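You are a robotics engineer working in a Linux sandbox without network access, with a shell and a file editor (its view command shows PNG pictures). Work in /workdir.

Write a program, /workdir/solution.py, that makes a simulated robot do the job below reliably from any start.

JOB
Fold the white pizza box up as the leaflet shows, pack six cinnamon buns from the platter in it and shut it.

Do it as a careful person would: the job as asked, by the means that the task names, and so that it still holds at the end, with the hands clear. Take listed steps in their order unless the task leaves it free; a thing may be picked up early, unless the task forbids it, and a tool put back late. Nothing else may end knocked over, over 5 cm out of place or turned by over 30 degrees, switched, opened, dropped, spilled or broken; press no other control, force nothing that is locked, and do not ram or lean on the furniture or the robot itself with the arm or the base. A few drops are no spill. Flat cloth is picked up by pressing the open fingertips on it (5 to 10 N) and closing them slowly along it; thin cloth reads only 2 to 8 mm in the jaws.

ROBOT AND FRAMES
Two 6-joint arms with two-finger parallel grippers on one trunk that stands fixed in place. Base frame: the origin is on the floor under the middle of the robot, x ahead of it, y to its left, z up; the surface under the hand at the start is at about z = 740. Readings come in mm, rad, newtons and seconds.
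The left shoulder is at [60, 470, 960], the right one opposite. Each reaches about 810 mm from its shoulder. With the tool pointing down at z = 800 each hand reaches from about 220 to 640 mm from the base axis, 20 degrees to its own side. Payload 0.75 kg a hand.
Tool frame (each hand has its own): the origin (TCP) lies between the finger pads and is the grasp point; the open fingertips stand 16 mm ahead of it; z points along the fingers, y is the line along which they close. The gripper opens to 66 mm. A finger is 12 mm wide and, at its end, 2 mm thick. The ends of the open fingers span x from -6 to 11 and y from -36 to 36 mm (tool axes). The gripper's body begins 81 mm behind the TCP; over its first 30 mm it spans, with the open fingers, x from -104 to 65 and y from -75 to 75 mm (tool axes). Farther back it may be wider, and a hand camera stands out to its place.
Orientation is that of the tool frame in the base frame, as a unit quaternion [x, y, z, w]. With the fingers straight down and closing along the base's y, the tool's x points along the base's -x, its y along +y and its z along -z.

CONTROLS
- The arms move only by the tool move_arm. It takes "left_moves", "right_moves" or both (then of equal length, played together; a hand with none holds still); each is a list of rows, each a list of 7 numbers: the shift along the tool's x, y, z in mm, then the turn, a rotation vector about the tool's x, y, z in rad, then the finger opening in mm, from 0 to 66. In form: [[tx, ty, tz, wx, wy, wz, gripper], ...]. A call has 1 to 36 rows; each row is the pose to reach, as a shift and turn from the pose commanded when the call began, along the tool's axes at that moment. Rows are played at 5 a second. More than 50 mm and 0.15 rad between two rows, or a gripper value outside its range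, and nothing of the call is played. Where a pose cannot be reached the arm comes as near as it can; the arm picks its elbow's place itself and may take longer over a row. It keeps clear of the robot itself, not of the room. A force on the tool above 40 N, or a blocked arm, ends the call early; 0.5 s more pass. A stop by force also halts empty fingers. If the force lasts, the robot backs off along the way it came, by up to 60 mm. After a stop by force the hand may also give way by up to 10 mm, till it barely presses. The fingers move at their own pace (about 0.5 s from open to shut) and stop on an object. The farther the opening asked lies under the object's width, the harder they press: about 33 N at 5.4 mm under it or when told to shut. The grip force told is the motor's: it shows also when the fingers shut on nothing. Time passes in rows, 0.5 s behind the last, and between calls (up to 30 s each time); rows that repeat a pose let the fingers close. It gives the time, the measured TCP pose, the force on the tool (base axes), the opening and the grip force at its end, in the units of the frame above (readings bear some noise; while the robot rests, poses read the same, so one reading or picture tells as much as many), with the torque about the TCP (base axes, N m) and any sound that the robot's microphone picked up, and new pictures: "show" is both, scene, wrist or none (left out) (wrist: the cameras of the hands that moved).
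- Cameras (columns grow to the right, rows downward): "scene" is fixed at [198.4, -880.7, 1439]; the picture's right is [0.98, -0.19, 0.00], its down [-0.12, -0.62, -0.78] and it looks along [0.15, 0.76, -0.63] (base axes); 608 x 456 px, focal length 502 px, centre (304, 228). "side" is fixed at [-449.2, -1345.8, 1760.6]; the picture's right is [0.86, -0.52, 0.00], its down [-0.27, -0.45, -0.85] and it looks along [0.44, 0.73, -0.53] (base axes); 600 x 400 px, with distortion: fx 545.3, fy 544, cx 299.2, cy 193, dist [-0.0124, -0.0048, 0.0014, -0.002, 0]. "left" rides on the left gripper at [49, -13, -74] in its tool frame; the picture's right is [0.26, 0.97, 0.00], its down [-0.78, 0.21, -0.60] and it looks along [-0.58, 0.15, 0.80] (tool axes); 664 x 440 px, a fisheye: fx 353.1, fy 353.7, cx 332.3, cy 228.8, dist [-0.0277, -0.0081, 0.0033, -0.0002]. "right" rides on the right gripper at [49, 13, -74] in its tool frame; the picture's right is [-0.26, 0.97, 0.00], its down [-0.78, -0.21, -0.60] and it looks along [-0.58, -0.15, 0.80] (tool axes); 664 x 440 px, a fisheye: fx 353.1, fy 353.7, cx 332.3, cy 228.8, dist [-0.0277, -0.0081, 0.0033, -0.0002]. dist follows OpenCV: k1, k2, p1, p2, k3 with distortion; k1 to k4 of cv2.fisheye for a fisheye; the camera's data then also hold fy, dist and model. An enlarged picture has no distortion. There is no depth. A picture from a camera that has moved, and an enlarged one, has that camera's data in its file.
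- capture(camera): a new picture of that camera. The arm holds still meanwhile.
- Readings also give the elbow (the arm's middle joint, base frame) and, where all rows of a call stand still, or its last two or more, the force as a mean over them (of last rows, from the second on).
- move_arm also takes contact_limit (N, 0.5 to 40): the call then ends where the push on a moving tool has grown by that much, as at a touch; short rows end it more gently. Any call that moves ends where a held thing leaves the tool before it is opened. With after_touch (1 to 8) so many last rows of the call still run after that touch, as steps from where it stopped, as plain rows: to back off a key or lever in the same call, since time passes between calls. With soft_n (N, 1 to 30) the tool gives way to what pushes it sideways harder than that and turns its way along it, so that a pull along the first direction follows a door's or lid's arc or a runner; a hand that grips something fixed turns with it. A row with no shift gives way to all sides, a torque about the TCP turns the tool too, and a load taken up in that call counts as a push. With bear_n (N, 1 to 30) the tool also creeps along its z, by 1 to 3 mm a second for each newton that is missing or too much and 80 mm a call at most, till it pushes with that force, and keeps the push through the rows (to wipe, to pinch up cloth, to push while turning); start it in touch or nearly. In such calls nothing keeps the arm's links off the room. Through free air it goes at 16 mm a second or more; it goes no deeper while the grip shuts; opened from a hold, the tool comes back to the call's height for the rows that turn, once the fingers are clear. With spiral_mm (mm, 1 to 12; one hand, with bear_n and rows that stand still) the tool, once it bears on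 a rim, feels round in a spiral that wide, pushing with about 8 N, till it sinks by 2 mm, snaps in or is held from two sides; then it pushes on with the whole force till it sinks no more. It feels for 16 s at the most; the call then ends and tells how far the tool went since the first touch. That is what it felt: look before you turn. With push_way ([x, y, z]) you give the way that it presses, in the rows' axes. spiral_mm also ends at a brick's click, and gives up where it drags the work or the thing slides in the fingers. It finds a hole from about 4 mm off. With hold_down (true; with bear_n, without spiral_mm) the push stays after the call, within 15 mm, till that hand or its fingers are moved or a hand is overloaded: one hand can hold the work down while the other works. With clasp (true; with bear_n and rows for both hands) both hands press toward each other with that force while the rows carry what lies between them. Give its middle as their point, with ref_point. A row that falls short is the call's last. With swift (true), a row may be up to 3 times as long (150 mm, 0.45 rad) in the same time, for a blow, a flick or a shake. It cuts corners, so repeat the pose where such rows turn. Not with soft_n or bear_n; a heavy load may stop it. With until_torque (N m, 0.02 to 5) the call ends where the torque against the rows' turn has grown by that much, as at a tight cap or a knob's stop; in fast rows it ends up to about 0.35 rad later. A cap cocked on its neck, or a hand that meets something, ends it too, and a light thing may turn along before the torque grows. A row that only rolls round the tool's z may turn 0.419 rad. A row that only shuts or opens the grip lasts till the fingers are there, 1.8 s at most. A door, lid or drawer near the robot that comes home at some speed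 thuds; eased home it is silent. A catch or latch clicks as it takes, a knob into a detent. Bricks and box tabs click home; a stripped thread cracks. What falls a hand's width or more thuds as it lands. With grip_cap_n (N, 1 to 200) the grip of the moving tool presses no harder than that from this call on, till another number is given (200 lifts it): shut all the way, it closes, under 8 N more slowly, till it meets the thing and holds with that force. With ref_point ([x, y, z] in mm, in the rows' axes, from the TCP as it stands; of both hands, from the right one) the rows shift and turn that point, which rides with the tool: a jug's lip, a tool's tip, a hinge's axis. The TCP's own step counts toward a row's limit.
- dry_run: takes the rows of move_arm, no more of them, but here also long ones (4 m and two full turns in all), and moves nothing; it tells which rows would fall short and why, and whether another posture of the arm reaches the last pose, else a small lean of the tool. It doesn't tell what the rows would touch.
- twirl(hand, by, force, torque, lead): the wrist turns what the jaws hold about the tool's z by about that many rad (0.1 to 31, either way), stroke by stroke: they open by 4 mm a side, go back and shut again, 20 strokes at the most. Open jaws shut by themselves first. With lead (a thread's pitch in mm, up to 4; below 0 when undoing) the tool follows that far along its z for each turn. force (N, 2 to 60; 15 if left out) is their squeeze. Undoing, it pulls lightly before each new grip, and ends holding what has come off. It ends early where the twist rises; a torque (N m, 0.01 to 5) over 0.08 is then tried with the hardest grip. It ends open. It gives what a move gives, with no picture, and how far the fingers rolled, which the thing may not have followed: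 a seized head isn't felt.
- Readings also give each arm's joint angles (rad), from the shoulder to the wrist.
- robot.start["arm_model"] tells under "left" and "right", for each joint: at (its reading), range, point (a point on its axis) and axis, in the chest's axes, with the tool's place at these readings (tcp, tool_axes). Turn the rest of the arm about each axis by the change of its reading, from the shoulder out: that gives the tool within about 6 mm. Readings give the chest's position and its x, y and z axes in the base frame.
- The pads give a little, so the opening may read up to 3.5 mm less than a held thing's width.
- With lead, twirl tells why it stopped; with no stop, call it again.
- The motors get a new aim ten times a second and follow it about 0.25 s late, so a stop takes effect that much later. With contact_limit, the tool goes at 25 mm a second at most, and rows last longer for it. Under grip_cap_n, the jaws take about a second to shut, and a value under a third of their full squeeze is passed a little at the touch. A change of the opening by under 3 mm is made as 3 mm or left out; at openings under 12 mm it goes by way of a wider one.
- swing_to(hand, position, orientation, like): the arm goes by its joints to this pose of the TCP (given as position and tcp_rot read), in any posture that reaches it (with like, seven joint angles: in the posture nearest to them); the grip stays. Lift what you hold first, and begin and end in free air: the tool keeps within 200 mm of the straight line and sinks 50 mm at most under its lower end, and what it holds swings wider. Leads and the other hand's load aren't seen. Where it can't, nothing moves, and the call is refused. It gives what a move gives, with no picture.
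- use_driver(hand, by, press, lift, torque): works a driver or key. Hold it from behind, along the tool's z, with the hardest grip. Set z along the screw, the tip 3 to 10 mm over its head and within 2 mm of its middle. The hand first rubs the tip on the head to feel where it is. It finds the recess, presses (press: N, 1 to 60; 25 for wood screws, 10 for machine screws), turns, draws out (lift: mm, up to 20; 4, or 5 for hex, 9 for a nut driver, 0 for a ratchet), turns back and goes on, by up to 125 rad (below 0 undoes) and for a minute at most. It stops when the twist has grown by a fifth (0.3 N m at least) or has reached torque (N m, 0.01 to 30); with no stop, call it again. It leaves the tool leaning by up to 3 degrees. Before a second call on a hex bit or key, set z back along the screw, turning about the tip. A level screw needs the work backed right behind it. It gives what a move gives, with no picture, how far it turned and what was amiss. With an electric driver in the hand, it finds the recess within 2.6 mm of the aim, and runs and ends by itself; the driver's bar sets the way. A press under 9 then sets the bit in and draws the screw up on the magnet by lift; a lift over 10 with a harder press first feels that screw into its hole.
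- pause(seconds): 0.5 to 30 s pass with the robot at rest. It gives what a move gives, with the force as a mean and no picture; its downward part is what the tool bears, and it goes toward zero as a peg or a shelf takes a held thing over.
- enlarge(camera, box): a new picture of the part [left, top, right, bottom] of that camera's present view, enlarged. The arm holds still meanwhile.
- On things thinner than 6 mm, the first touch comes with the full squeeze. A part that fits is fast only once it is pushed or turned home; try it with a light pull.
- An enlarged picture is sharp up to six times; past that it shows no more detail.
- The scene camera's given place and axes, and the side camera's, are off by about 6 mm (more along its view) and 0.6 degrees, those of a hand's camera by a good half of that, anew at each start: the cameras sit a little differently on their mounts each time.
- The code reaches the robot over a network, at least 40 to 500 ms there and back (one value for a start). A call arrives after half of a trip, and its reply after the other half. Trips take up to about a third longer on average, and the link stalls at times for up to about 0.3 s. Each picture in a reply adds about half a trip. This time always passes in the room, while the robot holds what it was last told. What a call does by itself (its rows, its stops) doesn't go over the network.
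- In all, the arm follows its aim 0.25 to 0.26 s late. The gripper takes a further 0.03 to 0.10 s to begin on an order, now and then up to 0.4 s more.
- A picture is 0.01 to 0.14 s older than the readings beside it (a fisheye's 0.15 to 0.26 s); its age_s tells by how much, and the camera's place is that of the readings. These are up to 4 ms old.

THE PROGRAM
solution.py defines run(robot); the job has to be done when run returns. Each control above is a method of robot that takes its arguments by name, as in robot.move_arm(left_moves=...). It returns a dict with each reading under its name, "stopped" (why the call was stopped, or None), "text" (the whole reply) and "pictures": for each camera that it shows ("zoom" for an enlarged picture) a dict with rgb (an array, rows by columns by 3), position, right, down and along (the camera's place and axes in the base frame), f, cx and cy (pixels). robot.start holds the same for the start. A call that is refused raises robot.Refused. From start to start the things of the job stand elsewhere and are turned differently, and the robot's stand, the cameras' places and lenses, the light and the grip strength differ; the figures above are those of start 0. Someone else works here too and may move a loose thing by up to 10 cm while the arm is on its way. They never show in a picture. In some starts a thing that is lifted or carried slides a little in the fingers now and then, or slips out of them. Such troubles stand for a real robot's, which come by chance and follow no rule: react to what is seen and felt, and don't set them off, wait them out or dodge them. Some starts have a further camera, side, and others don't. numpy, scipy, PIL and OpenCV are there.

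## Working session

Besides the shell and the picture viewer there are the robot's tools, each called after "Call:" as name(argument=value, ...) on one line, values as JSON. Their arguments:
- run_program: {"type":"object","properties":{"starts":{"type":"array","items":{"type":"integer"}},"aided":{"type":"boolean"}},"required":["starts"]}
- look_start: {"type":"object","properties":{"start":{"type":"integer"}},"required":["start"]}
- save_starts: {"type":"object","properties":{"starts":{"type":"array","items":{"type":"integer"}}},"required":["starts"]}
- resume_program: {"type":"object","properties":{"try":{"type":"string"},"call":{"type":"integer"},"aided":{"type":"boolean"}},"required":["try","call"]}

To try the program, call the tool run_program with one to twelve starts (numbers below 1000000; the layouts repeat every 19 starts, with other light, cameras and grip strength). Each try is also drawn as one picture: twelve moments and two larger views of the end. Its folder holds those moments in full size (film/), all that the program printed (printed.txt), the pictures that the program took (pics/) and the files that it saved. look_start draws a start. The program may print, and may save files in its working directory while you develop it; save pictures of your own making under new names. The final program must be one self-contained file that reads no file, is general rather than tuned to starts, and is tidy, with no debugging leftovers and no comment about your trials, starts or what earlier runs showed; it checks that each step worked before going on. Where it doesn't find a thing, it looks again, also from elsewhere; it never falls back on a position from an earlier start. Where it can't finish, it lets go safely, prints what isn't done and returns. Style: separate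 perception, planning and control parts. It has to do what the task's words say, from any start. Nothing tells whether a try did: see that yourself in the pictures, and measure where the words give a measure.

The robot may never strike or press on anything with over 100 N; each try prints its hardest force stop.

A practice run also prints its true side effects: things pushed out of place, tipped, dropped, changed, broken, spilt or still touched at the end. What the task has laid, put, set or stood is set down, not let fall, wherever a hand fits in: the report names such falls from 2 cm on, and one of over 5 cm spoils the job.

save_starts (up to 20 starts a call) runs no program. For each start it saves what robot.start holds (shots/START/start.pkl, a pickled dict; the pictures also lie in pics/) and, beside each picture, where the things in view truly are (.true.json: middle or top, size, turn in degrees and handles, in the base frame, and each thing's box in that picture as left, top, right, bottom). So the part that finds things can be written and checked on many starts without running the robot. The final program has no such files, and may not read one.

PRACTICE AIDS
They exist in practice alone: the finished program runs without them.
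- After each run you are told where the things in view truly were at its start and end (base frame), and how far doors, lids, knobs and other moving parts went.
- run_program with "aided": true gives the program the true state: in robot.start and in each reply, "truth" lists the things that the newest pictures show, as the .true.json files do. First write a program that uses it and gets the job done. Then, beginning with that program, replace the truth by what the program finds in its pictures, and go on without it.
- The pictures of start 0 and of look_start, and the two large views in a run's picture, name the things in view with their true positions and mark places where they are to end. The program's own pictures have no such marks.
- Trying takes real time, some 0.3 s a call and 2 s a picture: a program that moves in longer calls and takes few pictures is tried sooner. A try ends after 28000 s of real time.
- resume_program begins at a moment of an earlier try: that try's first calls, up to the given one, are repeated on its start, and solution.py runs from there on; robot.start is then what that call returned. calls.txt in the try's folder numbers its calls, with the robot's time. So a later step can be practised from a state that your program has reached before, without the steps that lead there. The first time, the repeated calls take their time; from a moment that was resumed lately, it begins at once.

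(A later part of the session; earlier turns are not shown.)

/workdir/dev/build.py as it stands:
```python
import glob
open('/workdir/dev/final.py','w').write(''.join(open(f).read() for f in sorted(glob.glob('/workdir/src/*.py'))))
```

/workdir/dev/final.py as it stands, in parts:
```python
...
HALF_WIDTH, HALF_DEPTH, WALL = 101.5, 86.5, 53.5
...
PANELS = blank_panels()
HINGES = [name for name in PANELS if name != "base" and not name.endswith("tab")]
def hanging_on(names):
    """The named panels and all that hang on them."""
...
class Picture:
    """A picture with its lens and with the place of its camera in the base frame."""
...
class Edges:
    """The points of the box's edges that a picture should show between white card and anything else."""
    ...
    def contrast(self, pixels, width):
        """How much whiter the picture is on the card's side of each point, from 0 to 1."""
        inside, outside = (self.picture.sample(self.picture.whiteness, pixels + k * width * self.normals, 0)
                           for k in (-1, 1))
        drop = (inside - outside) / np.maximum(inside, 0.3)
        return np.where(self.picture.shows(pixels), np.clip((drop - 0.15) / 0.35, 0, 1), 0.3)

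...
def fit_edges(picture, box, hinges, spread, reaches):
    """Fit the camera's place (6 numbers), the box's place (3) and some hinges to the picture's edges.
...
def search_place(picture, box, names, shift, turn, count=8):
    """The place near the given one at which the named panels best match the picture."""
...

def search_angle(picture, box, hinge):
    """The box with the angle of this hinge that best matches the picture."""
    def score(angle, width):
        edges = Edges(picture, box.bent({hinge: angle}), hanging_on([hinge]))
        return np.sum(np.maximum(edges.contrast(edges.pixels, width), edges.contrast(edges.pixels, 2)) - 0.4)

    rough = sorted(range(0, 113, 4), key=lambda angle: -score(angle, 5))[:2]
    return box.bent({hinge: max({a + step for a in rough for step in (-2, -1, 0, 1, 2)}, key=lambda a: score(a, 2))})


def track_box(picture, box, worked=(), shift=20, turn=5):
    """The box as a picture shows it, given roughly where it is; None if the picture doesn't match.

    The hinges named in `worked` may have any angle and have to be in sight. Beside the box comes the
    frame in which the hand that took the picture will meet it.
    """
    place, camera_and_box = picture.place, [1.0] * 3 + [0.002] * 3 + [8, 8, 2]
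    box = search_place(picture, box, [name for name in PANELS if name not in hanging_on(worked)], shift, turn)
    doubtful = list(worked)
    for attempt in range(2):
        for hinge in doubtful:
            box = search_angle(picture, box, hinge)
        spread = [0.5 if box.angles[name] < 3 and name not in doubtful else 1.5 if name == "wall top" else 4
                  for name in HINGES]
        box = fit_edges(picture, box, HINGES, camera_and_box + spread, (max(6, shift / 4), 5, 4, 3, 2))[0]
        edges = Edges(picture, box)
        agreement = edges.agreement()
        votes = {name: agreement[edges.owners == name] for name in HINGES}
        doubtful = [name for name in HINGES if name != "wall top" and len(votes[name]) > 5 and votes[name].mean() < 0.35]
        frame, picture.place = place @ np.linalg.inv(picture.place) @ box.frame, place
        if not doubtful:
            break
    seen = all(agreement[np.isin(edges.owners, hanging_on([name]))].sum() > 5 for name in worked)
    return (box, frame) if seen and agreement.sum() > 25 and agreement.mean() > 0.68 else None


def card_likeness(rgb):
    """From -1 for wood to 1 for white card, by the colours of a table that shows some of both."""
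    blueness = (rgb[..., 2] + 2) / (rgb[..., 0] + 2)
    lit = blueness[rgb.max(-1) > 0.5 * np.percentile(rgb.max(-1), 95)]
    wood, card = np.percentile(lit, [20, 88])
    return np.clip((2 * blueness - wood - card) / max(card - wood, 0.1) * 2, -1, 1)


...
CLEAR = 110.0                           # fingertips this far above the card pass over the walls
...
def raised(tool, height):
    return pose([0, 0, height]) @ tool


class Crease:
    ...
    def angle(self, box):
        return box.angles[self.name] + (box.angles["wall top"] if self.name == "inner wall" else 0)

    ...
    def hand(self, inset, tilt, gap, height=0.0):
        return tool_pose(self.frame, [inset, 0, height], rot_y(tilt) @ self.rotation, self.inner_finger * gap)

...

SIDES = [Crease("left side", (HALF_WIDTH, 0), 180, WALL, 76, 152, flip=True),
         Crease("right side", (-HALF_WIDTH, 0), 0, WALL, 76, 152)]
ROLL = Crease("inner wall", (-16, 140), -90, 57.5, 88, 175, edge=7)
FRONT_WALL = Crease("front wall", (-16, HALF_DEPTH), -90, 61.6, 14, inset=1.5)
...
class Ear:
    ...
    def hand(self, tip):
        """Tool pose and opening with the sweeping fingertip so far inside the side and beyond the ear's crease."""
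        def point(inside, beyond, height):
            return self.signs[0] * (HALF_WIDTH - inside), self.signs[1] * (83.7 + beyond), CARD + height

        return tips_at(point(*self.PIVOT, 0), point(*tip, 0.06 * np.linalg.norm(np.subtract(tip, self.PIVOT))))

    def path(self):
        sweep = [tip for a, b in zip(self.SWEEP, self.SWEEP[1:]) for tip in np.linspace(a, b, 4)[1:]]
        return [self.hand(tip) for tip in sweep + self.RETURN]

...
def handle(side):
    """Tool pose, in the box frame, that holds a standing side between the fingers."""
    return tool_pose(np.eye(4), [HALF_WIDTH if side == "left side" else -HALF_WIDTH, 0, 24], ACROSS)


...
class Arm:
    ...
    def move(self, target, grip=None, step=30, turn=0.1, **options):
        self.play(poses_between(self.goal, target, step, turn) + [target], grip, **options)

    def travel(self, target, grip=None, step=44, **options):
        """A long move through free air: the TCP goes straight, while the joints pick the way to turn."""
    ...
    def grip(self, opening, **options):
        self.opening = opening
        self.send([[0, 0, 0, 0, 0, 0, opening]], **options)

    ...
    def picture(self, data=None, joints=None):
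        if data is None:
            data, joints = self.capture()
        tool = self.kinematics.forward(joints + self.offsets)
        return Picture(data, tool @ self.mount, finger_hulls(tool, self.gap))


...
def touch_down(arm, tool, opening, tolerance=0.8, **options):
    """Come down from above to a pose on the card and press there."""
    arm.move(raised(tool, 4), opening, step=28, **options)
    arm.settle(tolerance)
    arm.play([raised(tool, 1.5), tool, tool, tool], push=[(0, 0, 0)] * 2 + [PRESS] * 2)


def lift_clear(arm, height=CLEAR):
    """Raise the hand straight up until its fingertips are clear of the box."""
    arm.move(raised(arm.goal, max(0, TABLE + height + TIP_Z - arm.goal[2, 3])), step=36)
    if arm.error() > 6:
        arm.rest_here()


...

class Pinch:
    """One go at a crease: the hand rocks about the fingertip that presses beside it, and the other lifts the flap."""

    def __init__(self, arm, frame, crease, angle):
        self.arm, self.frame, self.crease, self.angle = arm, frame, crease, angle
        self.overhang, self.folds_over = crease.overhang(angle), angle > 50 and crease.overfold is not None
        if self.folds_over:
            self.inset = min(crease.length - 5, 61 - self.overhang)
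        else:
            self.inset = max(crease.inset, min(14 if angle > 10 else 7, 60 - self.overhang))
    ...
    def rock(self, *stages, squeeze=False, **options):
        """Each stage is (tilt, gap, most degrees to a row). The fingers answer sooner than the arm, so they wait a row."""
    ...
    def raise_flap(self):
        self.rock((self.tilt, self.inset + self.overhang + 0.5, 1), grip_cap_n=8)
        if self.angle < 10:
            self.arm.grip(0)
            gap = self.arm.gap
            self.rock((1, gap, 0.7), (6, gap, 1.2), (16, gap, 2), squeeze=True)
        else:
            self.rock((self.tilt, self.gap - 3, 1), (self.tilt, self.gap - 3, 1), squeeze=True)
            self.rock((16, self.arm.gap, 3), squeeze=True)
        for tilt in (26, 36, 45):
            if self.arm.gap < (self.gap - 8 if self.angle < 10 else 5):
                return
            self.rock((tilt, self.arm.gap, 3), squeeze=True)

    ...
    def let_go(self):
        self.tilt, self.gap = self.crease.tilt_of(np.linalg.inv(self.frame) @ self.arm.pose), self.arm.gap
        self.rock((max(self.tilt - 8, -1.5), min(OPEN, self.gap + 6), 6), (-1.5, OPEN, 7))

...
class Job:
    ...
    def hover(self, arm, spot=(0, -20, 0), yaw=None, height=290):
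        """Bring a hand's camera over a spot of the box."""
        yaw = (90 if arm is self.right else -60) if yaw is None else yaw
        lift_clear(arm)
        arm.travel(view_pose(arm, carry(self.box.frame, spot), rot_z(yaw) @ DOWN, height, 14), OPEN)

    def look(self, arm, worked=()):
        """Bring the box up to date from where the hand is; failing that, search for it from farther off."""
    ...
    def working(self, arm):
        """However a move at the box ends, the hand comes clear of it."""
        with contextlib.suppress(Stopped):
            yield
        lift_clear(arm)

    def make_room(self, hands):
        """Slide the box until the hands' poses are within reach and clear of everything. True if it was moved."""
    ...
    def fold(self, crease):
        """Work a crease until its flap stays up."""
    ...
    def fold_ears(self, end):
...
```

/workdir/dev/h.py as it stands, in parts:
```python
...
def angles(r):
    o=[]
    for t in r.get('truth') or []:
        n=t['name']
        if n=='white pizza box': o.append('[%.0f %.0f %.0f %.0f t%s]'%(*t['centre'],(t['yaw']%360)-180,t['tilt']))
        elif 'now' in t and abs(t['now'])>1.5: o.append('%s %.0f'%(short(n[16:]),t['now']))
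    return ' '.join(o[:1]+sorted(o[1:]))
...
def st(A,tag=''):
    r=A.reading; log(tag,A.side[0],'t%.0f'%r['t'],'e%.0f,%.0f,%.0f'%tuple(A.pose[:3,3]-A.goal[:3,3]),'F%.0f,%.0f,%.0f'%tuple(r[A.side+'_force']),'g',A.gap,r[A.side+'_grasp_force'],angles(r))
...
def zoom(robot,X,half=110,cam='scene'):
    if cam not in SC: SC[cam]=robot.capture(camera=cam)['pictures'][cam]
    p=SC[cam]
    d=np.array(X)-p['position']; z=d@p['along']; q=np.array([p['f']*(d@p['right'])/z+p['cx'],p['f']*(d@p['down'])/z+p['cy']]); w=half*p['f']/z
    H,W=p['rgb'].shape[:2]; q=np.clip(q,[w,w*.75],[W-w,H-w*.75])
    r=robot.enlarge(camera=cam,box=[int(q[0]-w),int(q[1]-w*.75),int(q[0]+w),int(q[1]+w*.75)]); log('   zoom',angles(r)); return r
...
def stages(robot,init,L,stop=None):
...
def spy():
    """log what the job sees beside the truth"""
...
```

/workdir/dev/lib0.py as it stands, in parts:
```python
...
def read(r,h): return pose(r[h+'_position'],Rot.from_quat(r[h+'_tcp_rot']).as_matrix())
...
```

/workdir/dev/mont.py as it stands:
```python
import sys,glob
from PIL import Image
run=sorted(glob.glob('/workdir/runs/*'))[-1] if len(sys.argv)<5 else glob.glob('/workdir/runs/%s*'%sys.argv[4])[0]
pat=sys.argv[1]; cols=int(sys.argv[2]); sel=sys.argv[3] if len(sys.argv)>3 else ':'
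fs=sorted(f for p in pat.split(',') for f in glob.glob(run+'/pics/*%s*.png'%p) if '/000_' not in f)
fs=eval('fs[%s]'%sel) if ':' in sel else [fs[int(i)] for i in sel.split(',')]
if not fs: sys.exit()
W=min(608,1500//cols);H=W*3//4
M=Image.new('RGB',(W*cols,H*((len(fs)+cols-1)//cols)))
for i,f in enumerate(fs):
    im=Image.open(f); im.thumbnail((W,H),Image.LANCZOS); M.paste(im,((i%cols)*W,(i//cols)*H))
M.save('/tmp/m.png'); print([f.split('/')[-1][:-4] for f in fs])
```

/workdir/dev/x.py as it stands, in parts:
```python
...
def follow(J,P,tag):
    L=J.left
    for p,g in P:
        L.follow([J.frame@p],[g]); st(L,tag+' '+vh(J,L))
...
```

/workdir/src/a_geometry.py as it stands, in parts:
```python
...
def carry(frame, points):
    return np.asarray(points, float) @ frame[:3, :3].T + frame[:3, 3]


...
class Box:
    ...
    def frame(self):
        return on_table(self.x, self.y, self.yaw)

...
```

View /tmp/m.png

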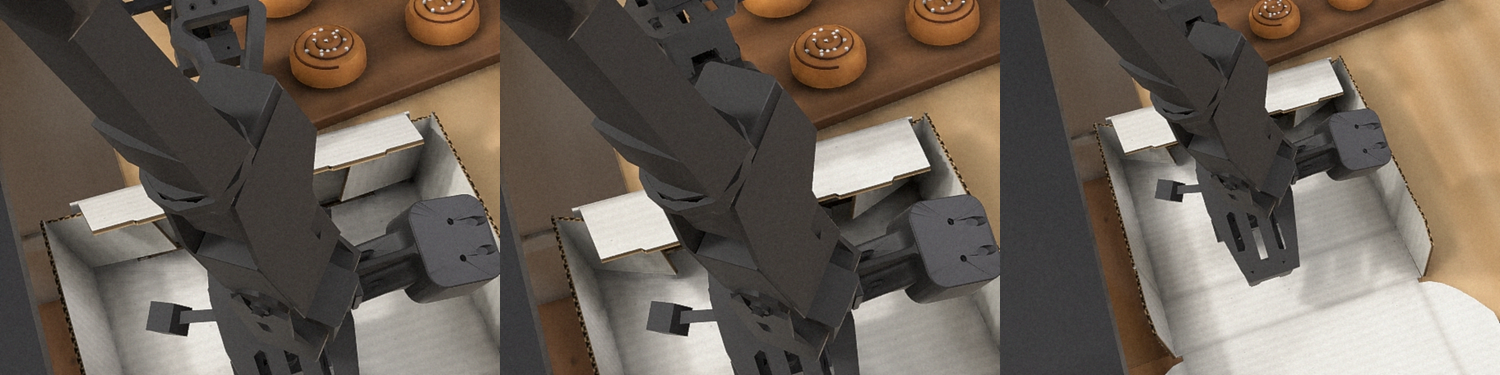

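```bash
cd /workdir
cp dev/x.py dev/x_roll.py
cat >> dev/x.py <<'E'
def overtest(J):
    R=J.right; c=SIDES[1]
    for cap,top in ((25,152),(25,152),(200,165),(200,175)):
        R.travel(J.frame@c.hand(c.inset,0,OPEN,CLEAR),OPEN); J.look(R,[c.name])
        p=Pinch(R,J.frame,c,c.angle(J.box)); R.travel(raised(p.hand(p.tilt,p.gap),75),p.gap)
        touch_down(R,p.hand(p.tilt,p.gap),p.gap); slope=180-top; gap=(p.inset*sin(slope)+1.4)/sin(slope+40)
        with contextlib.suppress(Stopped): p.rock((20,min(p.gap,p.inset+12),6),(40,gap,6),grip_cap_n=cap)
        st(R,'top %.0f'%gap); zoom(J.robot,carry(J.frame,[-90,0,20]),130)
        p.let_go(); lift_clear(R); zoom(J.robot,carry(J.frame,[-90,0,20]),130)
E
cat > solution.py <<'E'
import sys; sys.path.insert(0,'/workdir/dev')
from x import *
spy()
def run(robot): stages(robot,Job,[('survey',Job.survey),('sides',Job.fold_sides),('overtest',overtest)])
E
grep -E "top tilt|look" runs/034_start12/log.txt | cut -c1-120 | tail -40
```

```text
look 40 r t70 [437 -230 2] d1,-2,-0 z0.1 
   top tilt 16 g 35 ls 1
look 52 r t96 [435 -231 2] d1,-2,-0 z-0.1 ls 3/1
   top tilt 45 g 50 ls 47
look 67 r t127 [428 -231 2] d2,-3,-1 z1.0 ls 16/16
   top tilt 45 g 47 ls 63
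look 80 r t150 [421 -233 1] d1,-2,-0 z0.1 ls 30/30
   top tilt 45 g 2 ls 132
look 95 r t176 [411 -236 1] d1,-2,-0 z0.3 ls 70/70
   top tilt 40 g 23 ls 138
look 105 r t194 [404 -237 2] d1,-3,-1 z0.1 ls 76/76
   top tilt 40 g 24 ls 138
look 115 r t212 [400 -238 2] d1,-2,-1 z0.5 ls 78/79
look 117 r t215 [400 -238 2] d2,-0,-1 z-0.7 
   top tilt 16 g 47 rs 0
look 129 r t240 [397 -238 2] d2,-0,-0 z-1.0 rs 1/0
   top tilt 26 g 32 rs 4
look 142 r t267 [394 -237 3] d3,-1,-1 z-0.8 rs 4/4
   top tilt 45 g 50 rs 52
look 157 r t297 [395 -237 3] d2,-1,-1 z-0.3 rs 21/21
   top tilt 45 g 45 rs 70
look 172 r t321 [399 -237 3] d2,-1,-1 z-0.4 rs 34/34
   top tilt 36 g 3 rs 121
look 186 r t344 [408 -237 2] d2,-0,-0 z-0.5 rs 63/63
   top tilt 40 g 21 rs 131
look 196 r t362 [419 -236 2] d3,-1,-1 z-0.8 rs 85/72 rfe -5/-1
look 199 r t367 [419 -236 2] d-6,-3,-1 z4.2 rs 87/72
look 209 r t386 [415 -242 1] d2,-4,-0 z0.3 rs 72/66 rfe 69/73 rbe 3/-1
look 211 r t389 [415 -242 1] d1,-4,-0 z0.5 
look 220 r t406 [414 -244 1] d2,-4,-0 z0.0 ls 69/68 lfe 0/66
look 222 r t409 [414 -244 1] d1,-3,-0 z0.6 lfe 0/66
look 231 r t427 [414 -246 2] d2,-4,-1 z-0.3 ls 70/69 lfe 0/68
look 233 r t430 [414 -246 2] d1,-3,-1 z0.3 lfe 0/68
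look 241 r t446 [413 -247 2] d4,-3,-1 z-0.3 ls 69/68 lfe 0/70
look 243 r t449 [413 -247 2] d2,-3,-1 z0.2 lfe 0/70
look 252 r t467 [413 -249 1] d3,-4,-0 z-0.1 ls 69/68 lfe 0/70
```

Call:
resume_program(try="034_start12", call=197, aided=true)

```text
start 12: the program ran to its end; ended at 448 s after 53 calls; force stops 0; side effects: none; picture: runs/038_start12/film.png
truly, at the start (base frame, mm): white pizza box middle [437.0, -230.0, 741.0], turned -178.0 degrees; cinnamon bun middle [392.0, 38.0, 762.0], turned 165.0 degrees; white pizza box inside top [437.0, -231.0, 743.0], turned -178.0 degrees; cinnamon bun middle [561.0, 63.0, 762.0], turned 73.0 degrees; cinnamon bun middle [477.0, 50.0, 762.0], turned -61.0 degrees; cinnamon bun middle [548.0, 146.0, 762.0], turned 6.0 degrees; cinnamon bun middle [380.0, 121.0, 762.0], turned 98.0 degrees; cinnamon bun middle [464.0, 133.0, 762.0], turned -128.0 degrees; white pizza box right front ear middle [305.0, -122.0, 741.0], turned to -0.0 degrees (shut 90.0, open 0.0); white pizza box right side middle [309.0, -234.0, 741.0], turned to 0.0 degrees (shut 90.0, open 0.0); white pizza box front wall middle [433.0, -116.0, 741.0], turned to -0.0 degrees (shut 90.0, open 0.0); white pizza box wall top middle [432.0, -86.0, 741.0], turned to -0.0 degrees (shut 90.0, open 0.0); white pizza box inner wall middle [431.0, -57.0, 741.0], turned to -0.0 degrees (shut 90.0, open 0.0); white pizza box right back ear middle [314.0, -347.0, 741.0], turned to 0.0 degrees (shut 90.0, open 0.0); white pizza box back wall middle [441.0, -343.0, 741.0], turned to -0.0 degrees (shut 90.0, open 0.0); platter middle [470.0, 92.0, 745.0], turned -82.0 degrees
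truly, at the end (base frame, mm): white pizza box middle [459.0, -233.0, 742.0], turned 179.0 degrees; cinnamon bun middle [392.0, 38.0, 762.0], turned 165.0 degrees; white pizza box inside top [459.0, -235.0, 743.0], turned 179.0 degrees; cinnamon bun middle [561.0, 63.0, 762.0], turned 73.0 degrees; cinnamon bun middle [477.0, 50.0, 762.0], turned -61.0 degrees; cinnamon bun middle [548.0, 146.0, 762.0], turned 6.0 degrees; cinnamon bun middle [380.0, 121.0, 762.0], turned 98.0 degrees; cinnamon bun middle [464.0, 133.0, 762.0], turned -128.0 degrees; white pizza box right side middle [356.0, -231.0, 768.0], turned to 86.4 degrees (shut 90.0, open 0.0); white pizza box right front ear middle [354.0, -118.0, 768.0], turned to -9.4 degrees (shut 90.0, open 0.0); white pizza box right back ear middle [348.0, -343.0, 768.0], turned to -9.5 degrees (shut 90.0, open 0.0); white pizza box front wall middle [462.0, -120.0, 742.0], turned to 0.1 degrees (shut 90.0, open 0.0); white pizza box back wall middle [456.0, -347.0, 742.0], turned to -0.0 degrees (shut 90.0, open 0.0); white pizza box wall top middle [463.0, -90.0, 742.0], turned to -0.0 degrees (shut 90.0, open 0.0); white pizza box left side middle [566.0, -236.0, 768.0], turned to 77.7 degrees (shut 90.0, open 0.0); white pizza box inner wall middle [463.0, -61.0, 742.0], turned to -0.0 degrees (shut 90.0, open 0.0)
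truly, parts that move: white pizza box right front ear turns from 90 (shut) to 0 (open) degrees: -0 at the start, -26 to -0 on the way, -9.4 at the end; white pizza box right side turns from 90 (shut) to 0 (open) degrees: 0 at the start, 0 to 147.7 on the way, 86.4 at the end; white pizza box front wall turns from 90 (shut) to 0 (open) degrees: -0 at the start, -0 to 0.1 on the way, 0.1 at the end; white pizza box wall top turns from 90 (shut) to 0 (open) degrees: -0 at the start, -0 to -0 on the way, -0 at the end; white pizza box inner wall turns from 90 (shut) to 0 (open) degrees: -0 at the start, -0 to -0 on the way, -0 at the end; white pizza box right back ear turns from 90 (shut) to 0 (open) degrees: 0 at the start, -26.2 to 0 on the way, -9.5 at the end; white pizza box back wall turns from 90 (shut) to 0 (open) degrees: -0 at the start, -0 to -0 on the way, -0 at the end; white pizza box left side turns from 90 (shut) to 0 (open) degrees: 77.9 at the start, 77.7 to 77.9 on the way, 77.7 at the end
```

```bash
cd /workdir && dev/L 70; python3 dev/mont.py zoom 4
```

```text
runs/038_start12
== overtest
look 199 r t366 [419 -236 2] d2,-1,-1 z-0.5 a-0.0,0.0 rs 71/72
  . 206 r t379 F0,0,4 g 22.8 1.8 stopped in row 12 (right hand): the held thing left the tool; the commanded pose is now the measured  [419 -236 741 2
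top 24 r t379 e0,0,0 F0,0,4 g 22.8 1.8 [419 -236 741 2 t0] ls 78 rbe -7 rfe -7 rs 137
   zoom [419 -236 741 2 t0] ls 78 rbe -5 rfe -5 rs 137
   top tilt 40 g 23 rs 137
   zoom [427 -235 742 1 t0] ls 78 rs 78
look 213 r t387 [427 -235 1] d1,-2,-0 z0.0 a0.0,-0.0 rs 78/78
  . 220 r t400 F1,-0,2 g 25.2 1.9 stopped in row 12 (right hand): the held thing left the tool; the commanded pose is now the measured  [427 -235 741 
top 26 r t400 e0,0,0 F1,-0,2 g 25.2 1.9 [427 -235 741 1 t0] ls 78 rbe -7 rfe -7 rs 138
   zoom [427 -235 741 1 t0] ls 78 rbe -6 rfe -6 rs 137
   top tilt 40 g 25 rs 137
   zoom [436 -234 741 1 t0] ls 78 rs 80
look 226 r t407 [436 -234 1] d2,-1,-1 z-0.6 a-0.0,0.0 rs 79/80
top 17 r t420 e-9,2,4 F-14,-6,25 g 17.6 11.6 [441 -233 741 1 t0] ls 78 rbe -18 rfe -18 rs 145
   zoom [441 -233 741 1 t0] ls 78 rbe -18 rfe -18 rs 145
   top tilt 40 g 18 rs 145
   zoom [445 -233 742 0 t0] ls 78 rbe -7 rfe -7 rs 84
look 239 r t427 [445 -233 0] d3,-2,-0 z-0.6 a-0.0,0.0 rs 83/84 rbe 0/-7
top 8 r t441 e-9,3,7 F-15,-7,27 g 12.0 11.4 [457 -233 741 -1 t0] ls 78 rbe -25 rfe -25 rs 148
   zoom [457 -233 741 -1 t0] ls 78 rbe -26 rfe -26 rs 148
   top tilt 40 g 12 rs 148
   zoom [459 -233 742 -1 t0] ls 78 rbe -10 rfe -9 rs 86
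CKPT overtest call 250 t448 real 104 [459 -233 742 -1 t0] ls 78 rbe -10 rfe -9 rs 86
['249_zoom', '252_zoom', '263_zoom', '266_zoom', '276_zoom', '280_zoom', '289_zoom', '293_zoom']
```

View /tmp/m.png

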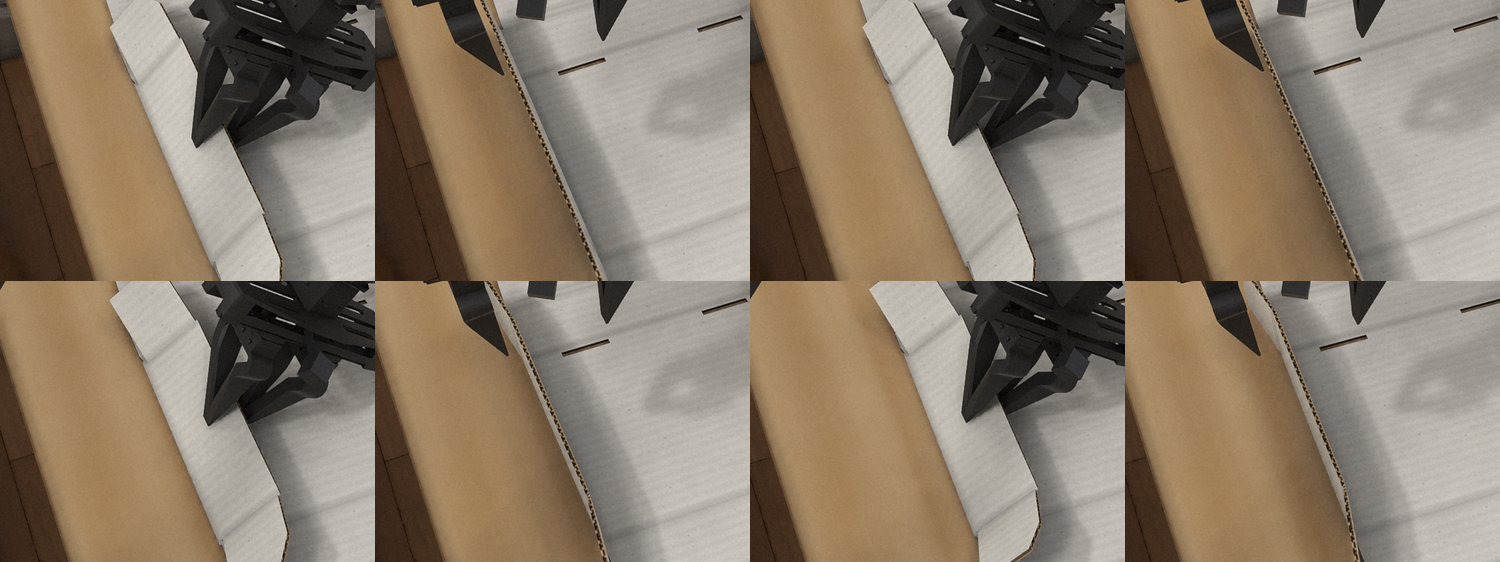

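```bash
cd /workdir
python3 - <<'E'
def sub(p,*pairs):
    s=open(p).read()
    for a,b in pairs:
        assert s.count(a)==1,(p,a,s.count(a)); s=s.replace(a,b)
    open(p,'w').write(s)
open('/workdir/dev/ed.py','w').write('''def sub(p,*pairs):
    p='/workdir/'+p; s=open(p).read()
    for a,b in pairs:
        assert s.count(a)==1,(p,a,s.count(a)); s=s.replace(a,b)
    open(p,'w').write(s)
def between(p,a,b,new):
    p='/workdir/'+p; s=open(p).read(); i=s.index(a); j=s.index(b,i) if b else len(s)
    open(p,'w').write(s[:i]+new+s[j:])
''')
import sys; sys.path.insert(0,'/workdir/dev')
from ed import *
between('src/b_perception.py','def search_angle(','def card_likeness','''def search_angle(picture, box, hinge):
    """The box with the angle of this hinge that best matches the picture. The inner wall bends with the wall top."""
    def bent(angle, share):
        return box.bent({hinge: (1 - share) * angle, **({"wall top": share * angle} if share else {})})

    def score(candidate, width):
        edges = Edges(picture, bent(*candidate), hanging_on([hinge]))
        return np.sum(np.maximum(edges.contrast(edges.pixels, width), edges.contrast(edges.pixels, 2)) - 0.4)

    shares = (0.3, 0.5, 0.7) if hinge == "inner wall" else (0,)
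    rough = sorted(itertools.product(range(0, 113, 4), shares[::2]), key=lambda candidate: -score(candidate, 5))[:2]
    fine = {(angle + step, share) for angle, _ in rough for step in range(-2, 3) for share in shares}
    return bent(*max(fine, key=lambda candidate: score(candidate, 2)))


def track_box(picture, box, worked=(), shift=20, turn=5):
    """The box as a picture shows it, given roughly where it is; None if the picture doesn't match.

    The hinges named in `worked` may have any angle and have to be in sight. Beside the box comes the
    frame in which the hand that took the picture will meet it.
    """
    place, camera_and_box = picture.place, [1.0] * 3 + [0.002] * 3 + [8, 8, 2]
    box = search_place(picture, box, [name for name in PANELS if name not in hanging_on(worked)], shift, turn)
    doubtful = list(worked)
    for attempt in range(2):
        for hinge in doubtful:
            box = search_angle(picture, box, hinge)
        loose = [name for name in HINGES if name in worked or box.angles[name]
                 or name.endswith("ear") and box.angles[PANELS[name].parent] > 60]
        box = fit_edges(picture, box, loose, camera_and_box + [4] * len(loose), (max(6, shift / 4), 5, 4, 3, 2))[0]
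        edges = Edges(picture, box)
        agreement = edges.agreement()
        votes = {name: agreement[edges.owners == name] for name in loose if name != "wall top"}
        doubtful = [name for name in votes if len(votes[name]) > 5 and votes[name].mean() < 0.35]
        frame, picture.place = place @ np.linalg.inv(picture.place) @ box.frame, place
        if not doubtful:
            break
    seen = all(agreement[np.isin(edges.owners, hanging_on([name]))].sum() > 5 for name in worked)
    return (box, frame) if seen and agreement.sum() > 25 and agreement.mean() > 0.68 else None


''')
sub('src/c_planning.py',('WALL, 76, 152, flip=True','WALL, 83, 175, flip=True'),('0, WALL, 76, 152)','0, WALL, 83, 175)'),('57.5, 88, 175, edge=7','57.5, 62, 165, edge=7'))
sub('src/d_control.py',('for tilt in (26, 36, 45):','for tilt in (26, 36, 45, 54 if self.angle < 28 else 48):'),
('''class Pinch:
''','''def square_side(arm, side, frame):
    """Stand a side upright between the fingers; its crease's friction then keeps most of that."""
    arm.travel(raised(frame @ handle(side), CLEAR - 24), 56)
    arm.move(frame @ handle(side))
    arm.grip(0, grip_cap_n=12)
    arm.grip(44)


class Pinch:
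'''))
open('/workdir/dev/x.py','a').write('''
def square(J):
    for c in SIDES:
        J.hover(J.right); J.look(J.right); J.make_room([(J.right,handle(c.name))])
        with J.working(J.right): square_side(J.right,c.name,J.frame)
    J.hover(J.right); J.look(J.right,[c.name for c in SIDES])
def zero(J):
    J.box=J.box.bent({n:0. for n in HINGES if abs(J.box.angles[n])<3})
''')
E
cat > solution.py <<'E'
import sys; sys.path.insert(0,'/workdir/dev')
from x import *
spy()
def run(robot): stages(robot,Job,[('survey',Job.survey),('sides',Job.fold_sides),('zero',zero),('sides2',Job.fold_sides),('ears',lambda J:J.fold_ears('front')),('roll',lambda J:J.fold(ROLL)),('square',square),('fw',lambda J:J.fold(FRONT_WALL)),('hold',hold),('raising',raising),('rolling',rolling),('release',release)])
E
python3 dev/build.py; cat > /tmp/t.py <<'E'
import sys,pickle,glob,time; sys.path.insert(0,'/workdir/dev')
from final import *
short=lambda n:''.join(w[0] for w in n.split())
prev=None
for f in sorted(glob.glob('/workdir/runs/035*/look*.pkl')):
    data,place,fingers,box,a,T=pickle.load(open(f,'rb'))
    box=box.bent({n:0. for n in HINGES if abs(T.angles[n])<1.5 and 'ear' not in n})
    if prev: box=box.bent({n:prev.angles[n] for n in ('wall top','inner wall','front wall')})
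    t=time.time(); r=track_box(Picture(data,place,fingers),box,*a)
    if r: prev=r[0]
    print(f[-7:-4],'%.1fs'%(time.time()-t),a[:1],'LOST' if not r else ' '.join('%s %.0f/%.0f'%(short(n),r[0].angles[n],T.angles[n]) for n in HINGES if abs(r[0].angles[n]-T.angles[n])>3.5 or n in('wall top','inner wall')))
E
python3 /tmp/t.py
```

```text
203 0.8s ((),) wt 0/-0 iw 0/-0 rfe -5/-1
214 0.5s (['right front ear'],) wt 0/-0 iw 0/-0
217 0.3s ((),) wt 0/-0 iw 0/-0
225 0.4s (['left front ear'],) wt 0/-0 iw 0/-0
228 0.3s ((),) wt 0/-0 iw 0/-0
239 0.7s (['inner wall'],) wt 3/6 iw 2/-1
254 0.8s (['inner wall'],) wt 9/11 iw 6/5
269 0.7s (['inner wall'],) wt 17/15 iw 7/10
284 0.8s (['inner wall'],) wt 23/16 iw 10/18
299 0.7s (['inner wall'],) wt 38/51 iw 38/23
306 0.8s (['inner wall'],) wt 65/67 iw 25/23
309 0.4s ((),) wt 65/67 iw 25/23
324 0.7s (['front wall'],) wt 64/67 iw 23/20
334 0.3s ((),) fw 19/15 wt 62/67 iw 22/20
342 0.5s ((),) wt 62/67 iw 23/20
```

Call:
resume_program(try="034_start12", call=197, aided=true)

```text
start 12: the program ran to its end; ended at 1372 s after 459 calls; force stops 4, the hardest at 41 N; side effects: buns box is still touched; buns box roll is still touched; buns box inner is still touched; picture: runs/039_start12/film.png
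truly, at the start (base frame, mm): white pizza box middle [437.0, -230.0, 741.0], turned -178.0 degrees; cinnamon bun middle [392.0, 38.0, 762.0], turned 165.0 degrees; white pizza box inside top [437.0, -231.0, 743.0], turned -178.0 degrees; cinnamon bun middle [561.0, 63.0, 762.0], turned 73.0 degrees; cinnamon bun middle [477.0, 50.0, 762.0], turned -61.0 degrees; cinnamon bun middle [548.0, 146.0, 762.0], turned 6.0 degrees; cinnamon bun middle [380.0, 121.0, 762.0], turned 98.0 degrees; cinnamon bun middle [464.0, 133.0, 762.0], turned -128.0 degrees; white pizza box right front ear middle [305.0, -122.0, 741.0], turned to -0.0 degrees (shut 90.0, open 0.0); white pizza box right side middle [309.0, -234.0, 741.0], turned to 0.0 degrees (shut 90.0, open 0.0); white pizza box front wall middle [433.0, -116.0, 741.0], turned to -0.0 degrees (shut 90.0, open 0.0); white pizza box wall top middle [432.0, -86.0, 741.0], turned to -0.0 degrees (shut 90.0, open 0.0); white pizza box inner wall middle [431.0, -57.0, 741.0], turned to -0.0 degrees (shut 90.0, open 0.0); white pizza box right back ear middle [314.0, -347.0, 741.0], turned to 0.0 degrees (shut 90.0, open 0.0); white pizza box back wall middle [441.0, -343.0, 741.0], turned to -0.0 degrees (shut 90.0, open 0.0); platter middle [470.0, 92.0, 745.0], turned -82.0 degrees
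truly, at the end (base frame, mm): white pizza box middle [314.0, -171.0, 741.0], turned 180.0 degrees; cinnamon bun middle [393.0, 47.0, 762.0], turned 159.0 degrees; white pizza box inside top [314.0, -172.0, 743.0], turned 180.0 degrees; cinnamon bun middle [561.0, 63.0, 762.0], turned 73.0 degrees; cinnamon bun middle [477.0, 51.0, 762.0], turned -61.0 degrees; cinnamon bun middle [549.0, 146.0, 762.0], turned 6.0 degrees; cinnamon bun middle [381.0, 121.0, 762.0], turned 98.0 degrees; cinnamon bun middle [465.0, 134.0, 762.0], turned -128.0 degrees; white pizza box front wall middle [314.0, -57.0, 742.0], turned to 0.0 degrees (shut 90.0, open 0.0); white pizza box wall top middle [315.0, -28.0, 743.0], turned to 21.8 degrees (shut 90.0, open 0.0); white pizza box inner wall middle [315.0, -2.0, 757.0], turned to 6.6 degrees (shut 90.0, open 0.0); white pizza box left front ear middle [395.0, -75.0, 772.0], turned to 63.6 degrees (shut 90.0, open 0.0); white pizza box back wall middle [313.0, -284.0, 742.0], turned to 0.0 degrees (shut 90.0, open 0.0); white pizza box right front ear middle [236.0, -75.0, 771.0], turned to 65.5 degrees (shut 90.0, open 0.0); white pizza box right side middle [209.0, -170.0, 768.0], turned to 83.0 degrees (shut 90.0, open 0.0); white pizza box left side middle [420.0, -171.0, 768.0], turned to 79.5 degrees (shut 90.0, open 0.0)
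truly, parts that move: white pizza box right front ear turns from 90 (shut) to 0 (open) degrees: -0 at the start, -18.5 to 79.2 on the way, 65.5 at the end; white pizza box right side turns from 90 (shut) to 0 (open) degrees: 0 at the start, 0 to 145.2 on the way, 83 at the end; white pizza box front wall turns from 90 (shut) to 0 (open) degrees: -0 at the start, -3.7 to 5.6 on the way, 0 at the end; white pizza box wall top turns from 90 (shut) to 0 (open) degrees: -0 at the start, -0.4 to 55.1 on the way, 21.8 at the end; white pizza box inner wall turns from 90 (shut) to 0 (open) degrees: -0 at the start, -1.2 to 75.3 on the way, 6.6 at the end; white pizza box right back ear turns from 90 (shut) to 0 (open) degrees: 0 at the start, -18.7 to 0 on the way, -5.5 at the end; white pizza box back wall turns from 90 (shut) to 0 (open) degrees: -0 at the start, -0.1 to 0.2 on the way, 0 at the end; white pizza box left side turns from 90 (shut) to 0 (open) degrees: 77.9 at the start, 67.3 to 135 on the way, 79.5 at the end
```

```bash
cd /workdir && dev/L 120 | grep -v '   down'; python3 dev/mont.py zoom 3
```

```text
runs/039_start12
   top tilt 54 g 53 iw 30
look 314 r t583 [425 -254 0] d1,-3,-1 z0.6 a0.0,0.0 iw 12/10
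   top tilt 54 g 42 iw 59
look 330 r t611 [424 -258 0] d1,-4,-0 z0.2 a0.0,-0.0 wt 30/18 iw 15/28
   top tilt 36 g 5 iw 74
look 343 r t635 [421 -271 0] d1,-3,-0 z0.7 a0.0,-0.0 wt 30/25 iw 32/38
   top tilt 40 g 18 iw 75
look 353 r t653 [420 -284 1] d1,-3,-1 z-0.3 a-0.0,0.0 wt 21/27 iw 46/40
CKPT roll call 354 t655 real 176 [420 -284 742 1 t0] iw 40 lfe 65 ls 68 rfe 67 rs 78 wt 27
== square
look 357 r t660 [420 -284 1] d1,-3,-1 z0.3 a-0.0,0.0 
look 365 r t676 [417 -282 0] d1,-2,-0 z-0.1 a0.0,0.0 
look 373 r t692 [417 -281 0] d2,-3,-1 z-0.0 a0.0,0.0 rs 83/84 ls 80/79
CKPT square call 374 t694 real 41 [417 -281 742 0 t0] lfe 65 ls 79 rbe -6 rfe 67 rs 84
== fw
look 376 r t698 [417 -281 0] d2,-3,-1 z0.3 a0.0,0.0 wt 23/27
   top tilt 54 g 0 fw -0
   LOST
   LOST
   LOST
look 398 r t750 [412 -321 0] d0,-5,-1 z0.4 a0.0,-0.0 fw -0/-1 wt 13/9 iw 5/14
   top tilt 54 g 0 fw -0
   LOST
   LOST
   LOST
   LOST
look 420 r t803 [397 -389 -3] d1,-4,-0 z-0.0 a0.0,0.0 fw 0/-1 wt 13/9 iw 5/12
  . 433 r t837 F-0,-0,3 g 0.0 19.8 stopped in row 4 (right hand): the force on the tool passed its limit at 41 N (the readings are from  [391 -441 741
   top tilt 54 g 0 fw 0
   LOST
   LOST
   LOST
look 442 r t862 [389 -445 -3] d-0,-4,-0 z-0.8 a0.0,-0.1 fw 3/-1 iw 2/12
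   top tilt 54 g 0 fw -0
   LOST
   LOST
   LOST
look 464 r t916 [373 -497 -7] d-1,-4,-1 z-0.6 a0.0,-0.1 fw 6/-1 wt 4/9 iw -2/12
  . 477 r t947 F-0,-1,5 g 0.0 5.9 stopped in row 4 (right hand): the force on the tool passed its limit at 40 N (the readings are from  [365 -556 741 
   top tilt 54 g 0 fw -0
   LOST
   LOST
   LOST
   LOST
look 486 r t971 [364 -561 -8] d-1,-5,-0 z-0.4 a0.0,-0.1 fw 3/-1 iw 2/12
   top tilt 16 g 0 fw -2
   LOST
   LOST
   LOST
look 504 r t1020 [329 -616 -16] d-2,-4,0 z0.2 a0.0,-0.1 fw 12/-1 wt -3/9 iw -8/12
drag [ 45.2 368.2]
   LOST
   LOST
   LOST
look 519 r t1057 [374 -307 -17] d1,-3,-0 z-0.2 a-0.0,-0.0 fw 12/0 wt -1/10 iw -6/13
look 521 r t1060 [374 -307 -17] d1,-3,-0 z-0.5 a-0.0,0.0 fw 7/0 wt 2/10 iw -3/13
   top tilt 16 g 0 fw -2
   LOST
   LOST
   LOST
   LOST
look 539 r t1106 [352 -371 -19] d0,-3,-0 z-0.8 a0.0,-0.0 fw 8/-1 wt 1/9 iw -3/12
slide left side [ 420. -236.] 0
look 548 r t1129 [419 -232 1] d1,-2,-1 z-0.2 a-0.0,0.0 fw 9/0
look 550 r t1133 [419 -232 1] d1,-3,-1 z-0.0 a-0.0,-0.1 iw 2/12
   top tilt 54 g 0 fw 6
   LOST
   LOST
   LOST
   LOST
look 572 r t1187 [417 -295 2] d1,-4,-0 z-0.3 a0.0,-0.1 fw 3/-1 iw 5/12
   top tilt 54 g 0 fw 0
   LOST
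   LOST
   LOST
look 594 r t1244 [403 -351 -3] d0,-3,-0 z-1.2 a-0.0,-0.1 fw 6/-0 wt 5/9 iw 2/12
  . 607 r t1275 F-0,-0,2 g 0.0 26.2 stopped in row 4 (right hand): the force on the tool passed its limit at 40 N (the readings are from  [398 -409 74
   top tilt 54 g 0 fw -0
   LOST
   LOST
   LOST
look 616 r t1298 [396 -416 -3] d0,2,-0 z1.6 a0.0,-0.1 fw 31/-1 wt -2/9 iw -4/12 rfe 19/66 lfe 12/64
CKPT fw call 617 t1301 real 815 [396 -416 742 -3 t0] iw 12 lfe 64 ls 79 rfe 66 rs 83 wt 9
== hold
slide left side [ 300. -196.] -3
look 626 r t1321 [302 -200 -3] d2,-0,-1 z-0.1 a-0.0,0.0 fw 31/0 rfe 19/66
slide left side [ 312. -172.] 0
look 635 r t1338 [311 -170 0] d1,-1,-0 z-0.1 a-0.0,0.0 fw 31/2 rfe 19/66
margin 24.0
hold r t1346 e1,1,2 F-7,-6,25 g 9.0 0.0 [312 -169 741 0 t0] fw 2 lfe 64 ls 80 rbe -6 rfe 66 rs 83
   LOST
look 643 l t1354 [312 -169 0] d3,-2,-0 z-0.7 a-0.0,0.0 
CKPT hold call 644 t1357 real 72 [313 -168 741 0 t0] fw 2 lfe 64 ls 80 rbe -6 rfe 66 rs 83
== raising
down l t1366 e1,-2,2 F3,-4,7 g 64.8 0.0 [313 -168 741 0 t0] fw 3 iw 14 lfe 64 ls 80 rfe 66 rs 83 wt 12
raise (92,49) (144,9) l t1369 e2,2,-0 F-9,22,18 g 66.0 0.0 [313 -169 741 0 t0] fw 2 iw 12 lfe 64 ls 80 rfe 66 rs 83 wt 15
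  . 654 l t1371 F-1,0,2 g 66.0 0.0 stopped in row 2 (left hand): the force on the tool passed its limit at 40 N (the readings are from   [314 -171 741
    ~~~~~~~~~^^^^^^^^^^^^^^^^^
  File "/workdir/dev/final.py", line 1002, in play
    self.send(rows, **options)
    ~~~~~~~~~^^^^^^^^^^^^^^^^^
  File "/workdir/dev/final.py", line 988, in send
    raise Stopped(self.reading["stopped"])
final.Stopped: stopped in row 2 (left hand): the force on the tool passed its limit at 40 N (the readings are from after the stop); the commanded pose

   zoom [314 -171 741 0 t0] iw 7 lfe 64 ls 80 rfe 66 rs 83 wt 22
['721_zoom']
```

```bash
cd /workdir; head -48 runs/039_start12/log.txt | cut -c1-150; grep -n -A8 '== fw' runs/039_start12/log.txt | cut -c1-150
```

```text
== zero
CKPT zero call 198 t366 real 1 [419 -236 742 2 t0] ls 78 rs 72
== sides2
look 200 r t368 [419 -236 2] d1,-3,-1 z0.5 a0.0,0.0 
   down e-1.7,-0.9,0.6 F17 h1.7,4.0
   top tilt 40 g 8 ls 135
   LOST
look 213 r t391 [383 -244 4] d2,-2,-1 z0.7 a0.0,0.1 ls 79/79
   down e0.2,0.4,0.4 F18 h1.5,3.9
   top tilt 40 g 6 ls 124
   LOST
look 226 r t414 [340 -255 8] d2,-2,-1 z0.5 a0.0,0.0 ls 79/79
slide left side [ 414. -244.] 0
look 235 r t432 [411 -241 0] d2,-3,-0 z0.4 a-0.0,0.0 rfe 11/-1
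look 237 r t434 [411 -241 0] d2,-2,-0 z0.1 a-0.0,0.1 
   down e-0.0,-0.5,0.7 F17 h3.8,1.3
   top tilt 40 g 11 rs 144
look 245 r t451 [420 -241 -1] d0,-3,-0 z0.9 a0.0,0.1 rs 82/81 rfe 8/-5 rbe 0/-5
   down e0.7,0.2,0.0 F12 h3.8,1.5
   top tilt 40 g 12 rs 145
look 255 r t470 [431 -241 -1] d1,-2,-1 z0.8 a0.0,0.1 rs 85/84 rfe 6/-5 rbe 0/-6
CKPT sides2 call 256 t472 real 127 [431 -241 742 -1 t0] ls 79 rbe -6 rfe -5 rs 84
== ears
look 259 r t477 [431 -241 -1] d2,-3,-1 z0.5 a0.0,0.1 
   down e-0.1,0.3,1.0 F18 h4.3,8.3
look 269 r t496 [429 -243 -1] d2,-3,-0 z0.9 a0.0,0.1 rfe 67/67
look 272 r t500 [429 -243 -1] d2,-3,-0 z0.5 a0.0,0.0 
   down e-0.3,-0.0,0.9 F19 h4.2,8.2
look 281 r t518 [429 -246 -1] d1,-3,-0 z0.6 a0.0,0.0 lfe 64/65
CKPT ears call 282 t520 real 57 [429 -246 742 -1 t0] lfe 65 ls 67 rfe 67 rs 78
== roll
look 284 r t522 [429 -246 -1] d0,-2,-0 z0.7 a-0.0,0.0 
   down e0.3,-0.5,0.8 F18 h4.3,1.5
   top tilt 36 g 50 iw -1
look 298 r t550 [427 -249 0] d0,-2,-1 z0.6 a0.0,0.0 iw 1/-1
   down e-1.2,-0.5,0.7 F19 h4.3,1.8
   top tilt 54 g 53 iw 30
look 314 r t583 [425 -254 0] d1,-3,-1 z0.6 a0.0,0.0 iw 12/10
   down e-0.4,0.5,1.0 F18 h4.5,2.1
   top tilt 54 g 42 iw 59
look 330 r t611 [424 -258 0] d1,-4,-0 z0.2 a0.0,-0.0 wt 30/18 iw 15/28
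   down e0.2,-0.2,1.3 F19 h4.4,1.9
   top tilt 36 g 5 iw 74
look 343 r t635 [421 -271 0] d1,-3,-0 z0.7 a0.0,-0.0 wt 30/25 iw 32/38
   down e-0.4,0.0,0.5 F18 h4.2,1.5
   top tilt 40 g 18 iw 75
look 353 r t653 [420 -284 1] d1,-3,-1 z-0.3 a-0.0,0.0 wt 21/27 iw 46/40
CKPT roll call 354 t655 real 176 [420 -284 742 1 t0] iw 40 lfe 65 ls 68 rfe 67 rs 78 wt 27
54:== fw
55-look 376 r t698 [417 -281 0] d2,-3,-1 z0.3 a0.0,0.0 wt 23/27
56-   down e0.8,2.2,3.8 F22 h6.7,4.2
57-   top tilt 54 g 0 fw -0
58-   LOST
59-   LOST
60-   LOST
61-look 398 r t750 [412 -321 0] d0,-5,-1 z0.4 a0.0,-0.0 fw -0/-1 wt 13/9 iw 5/14
62-   down e1.5,2.4,3.2 F23 h6.0,3.7
```

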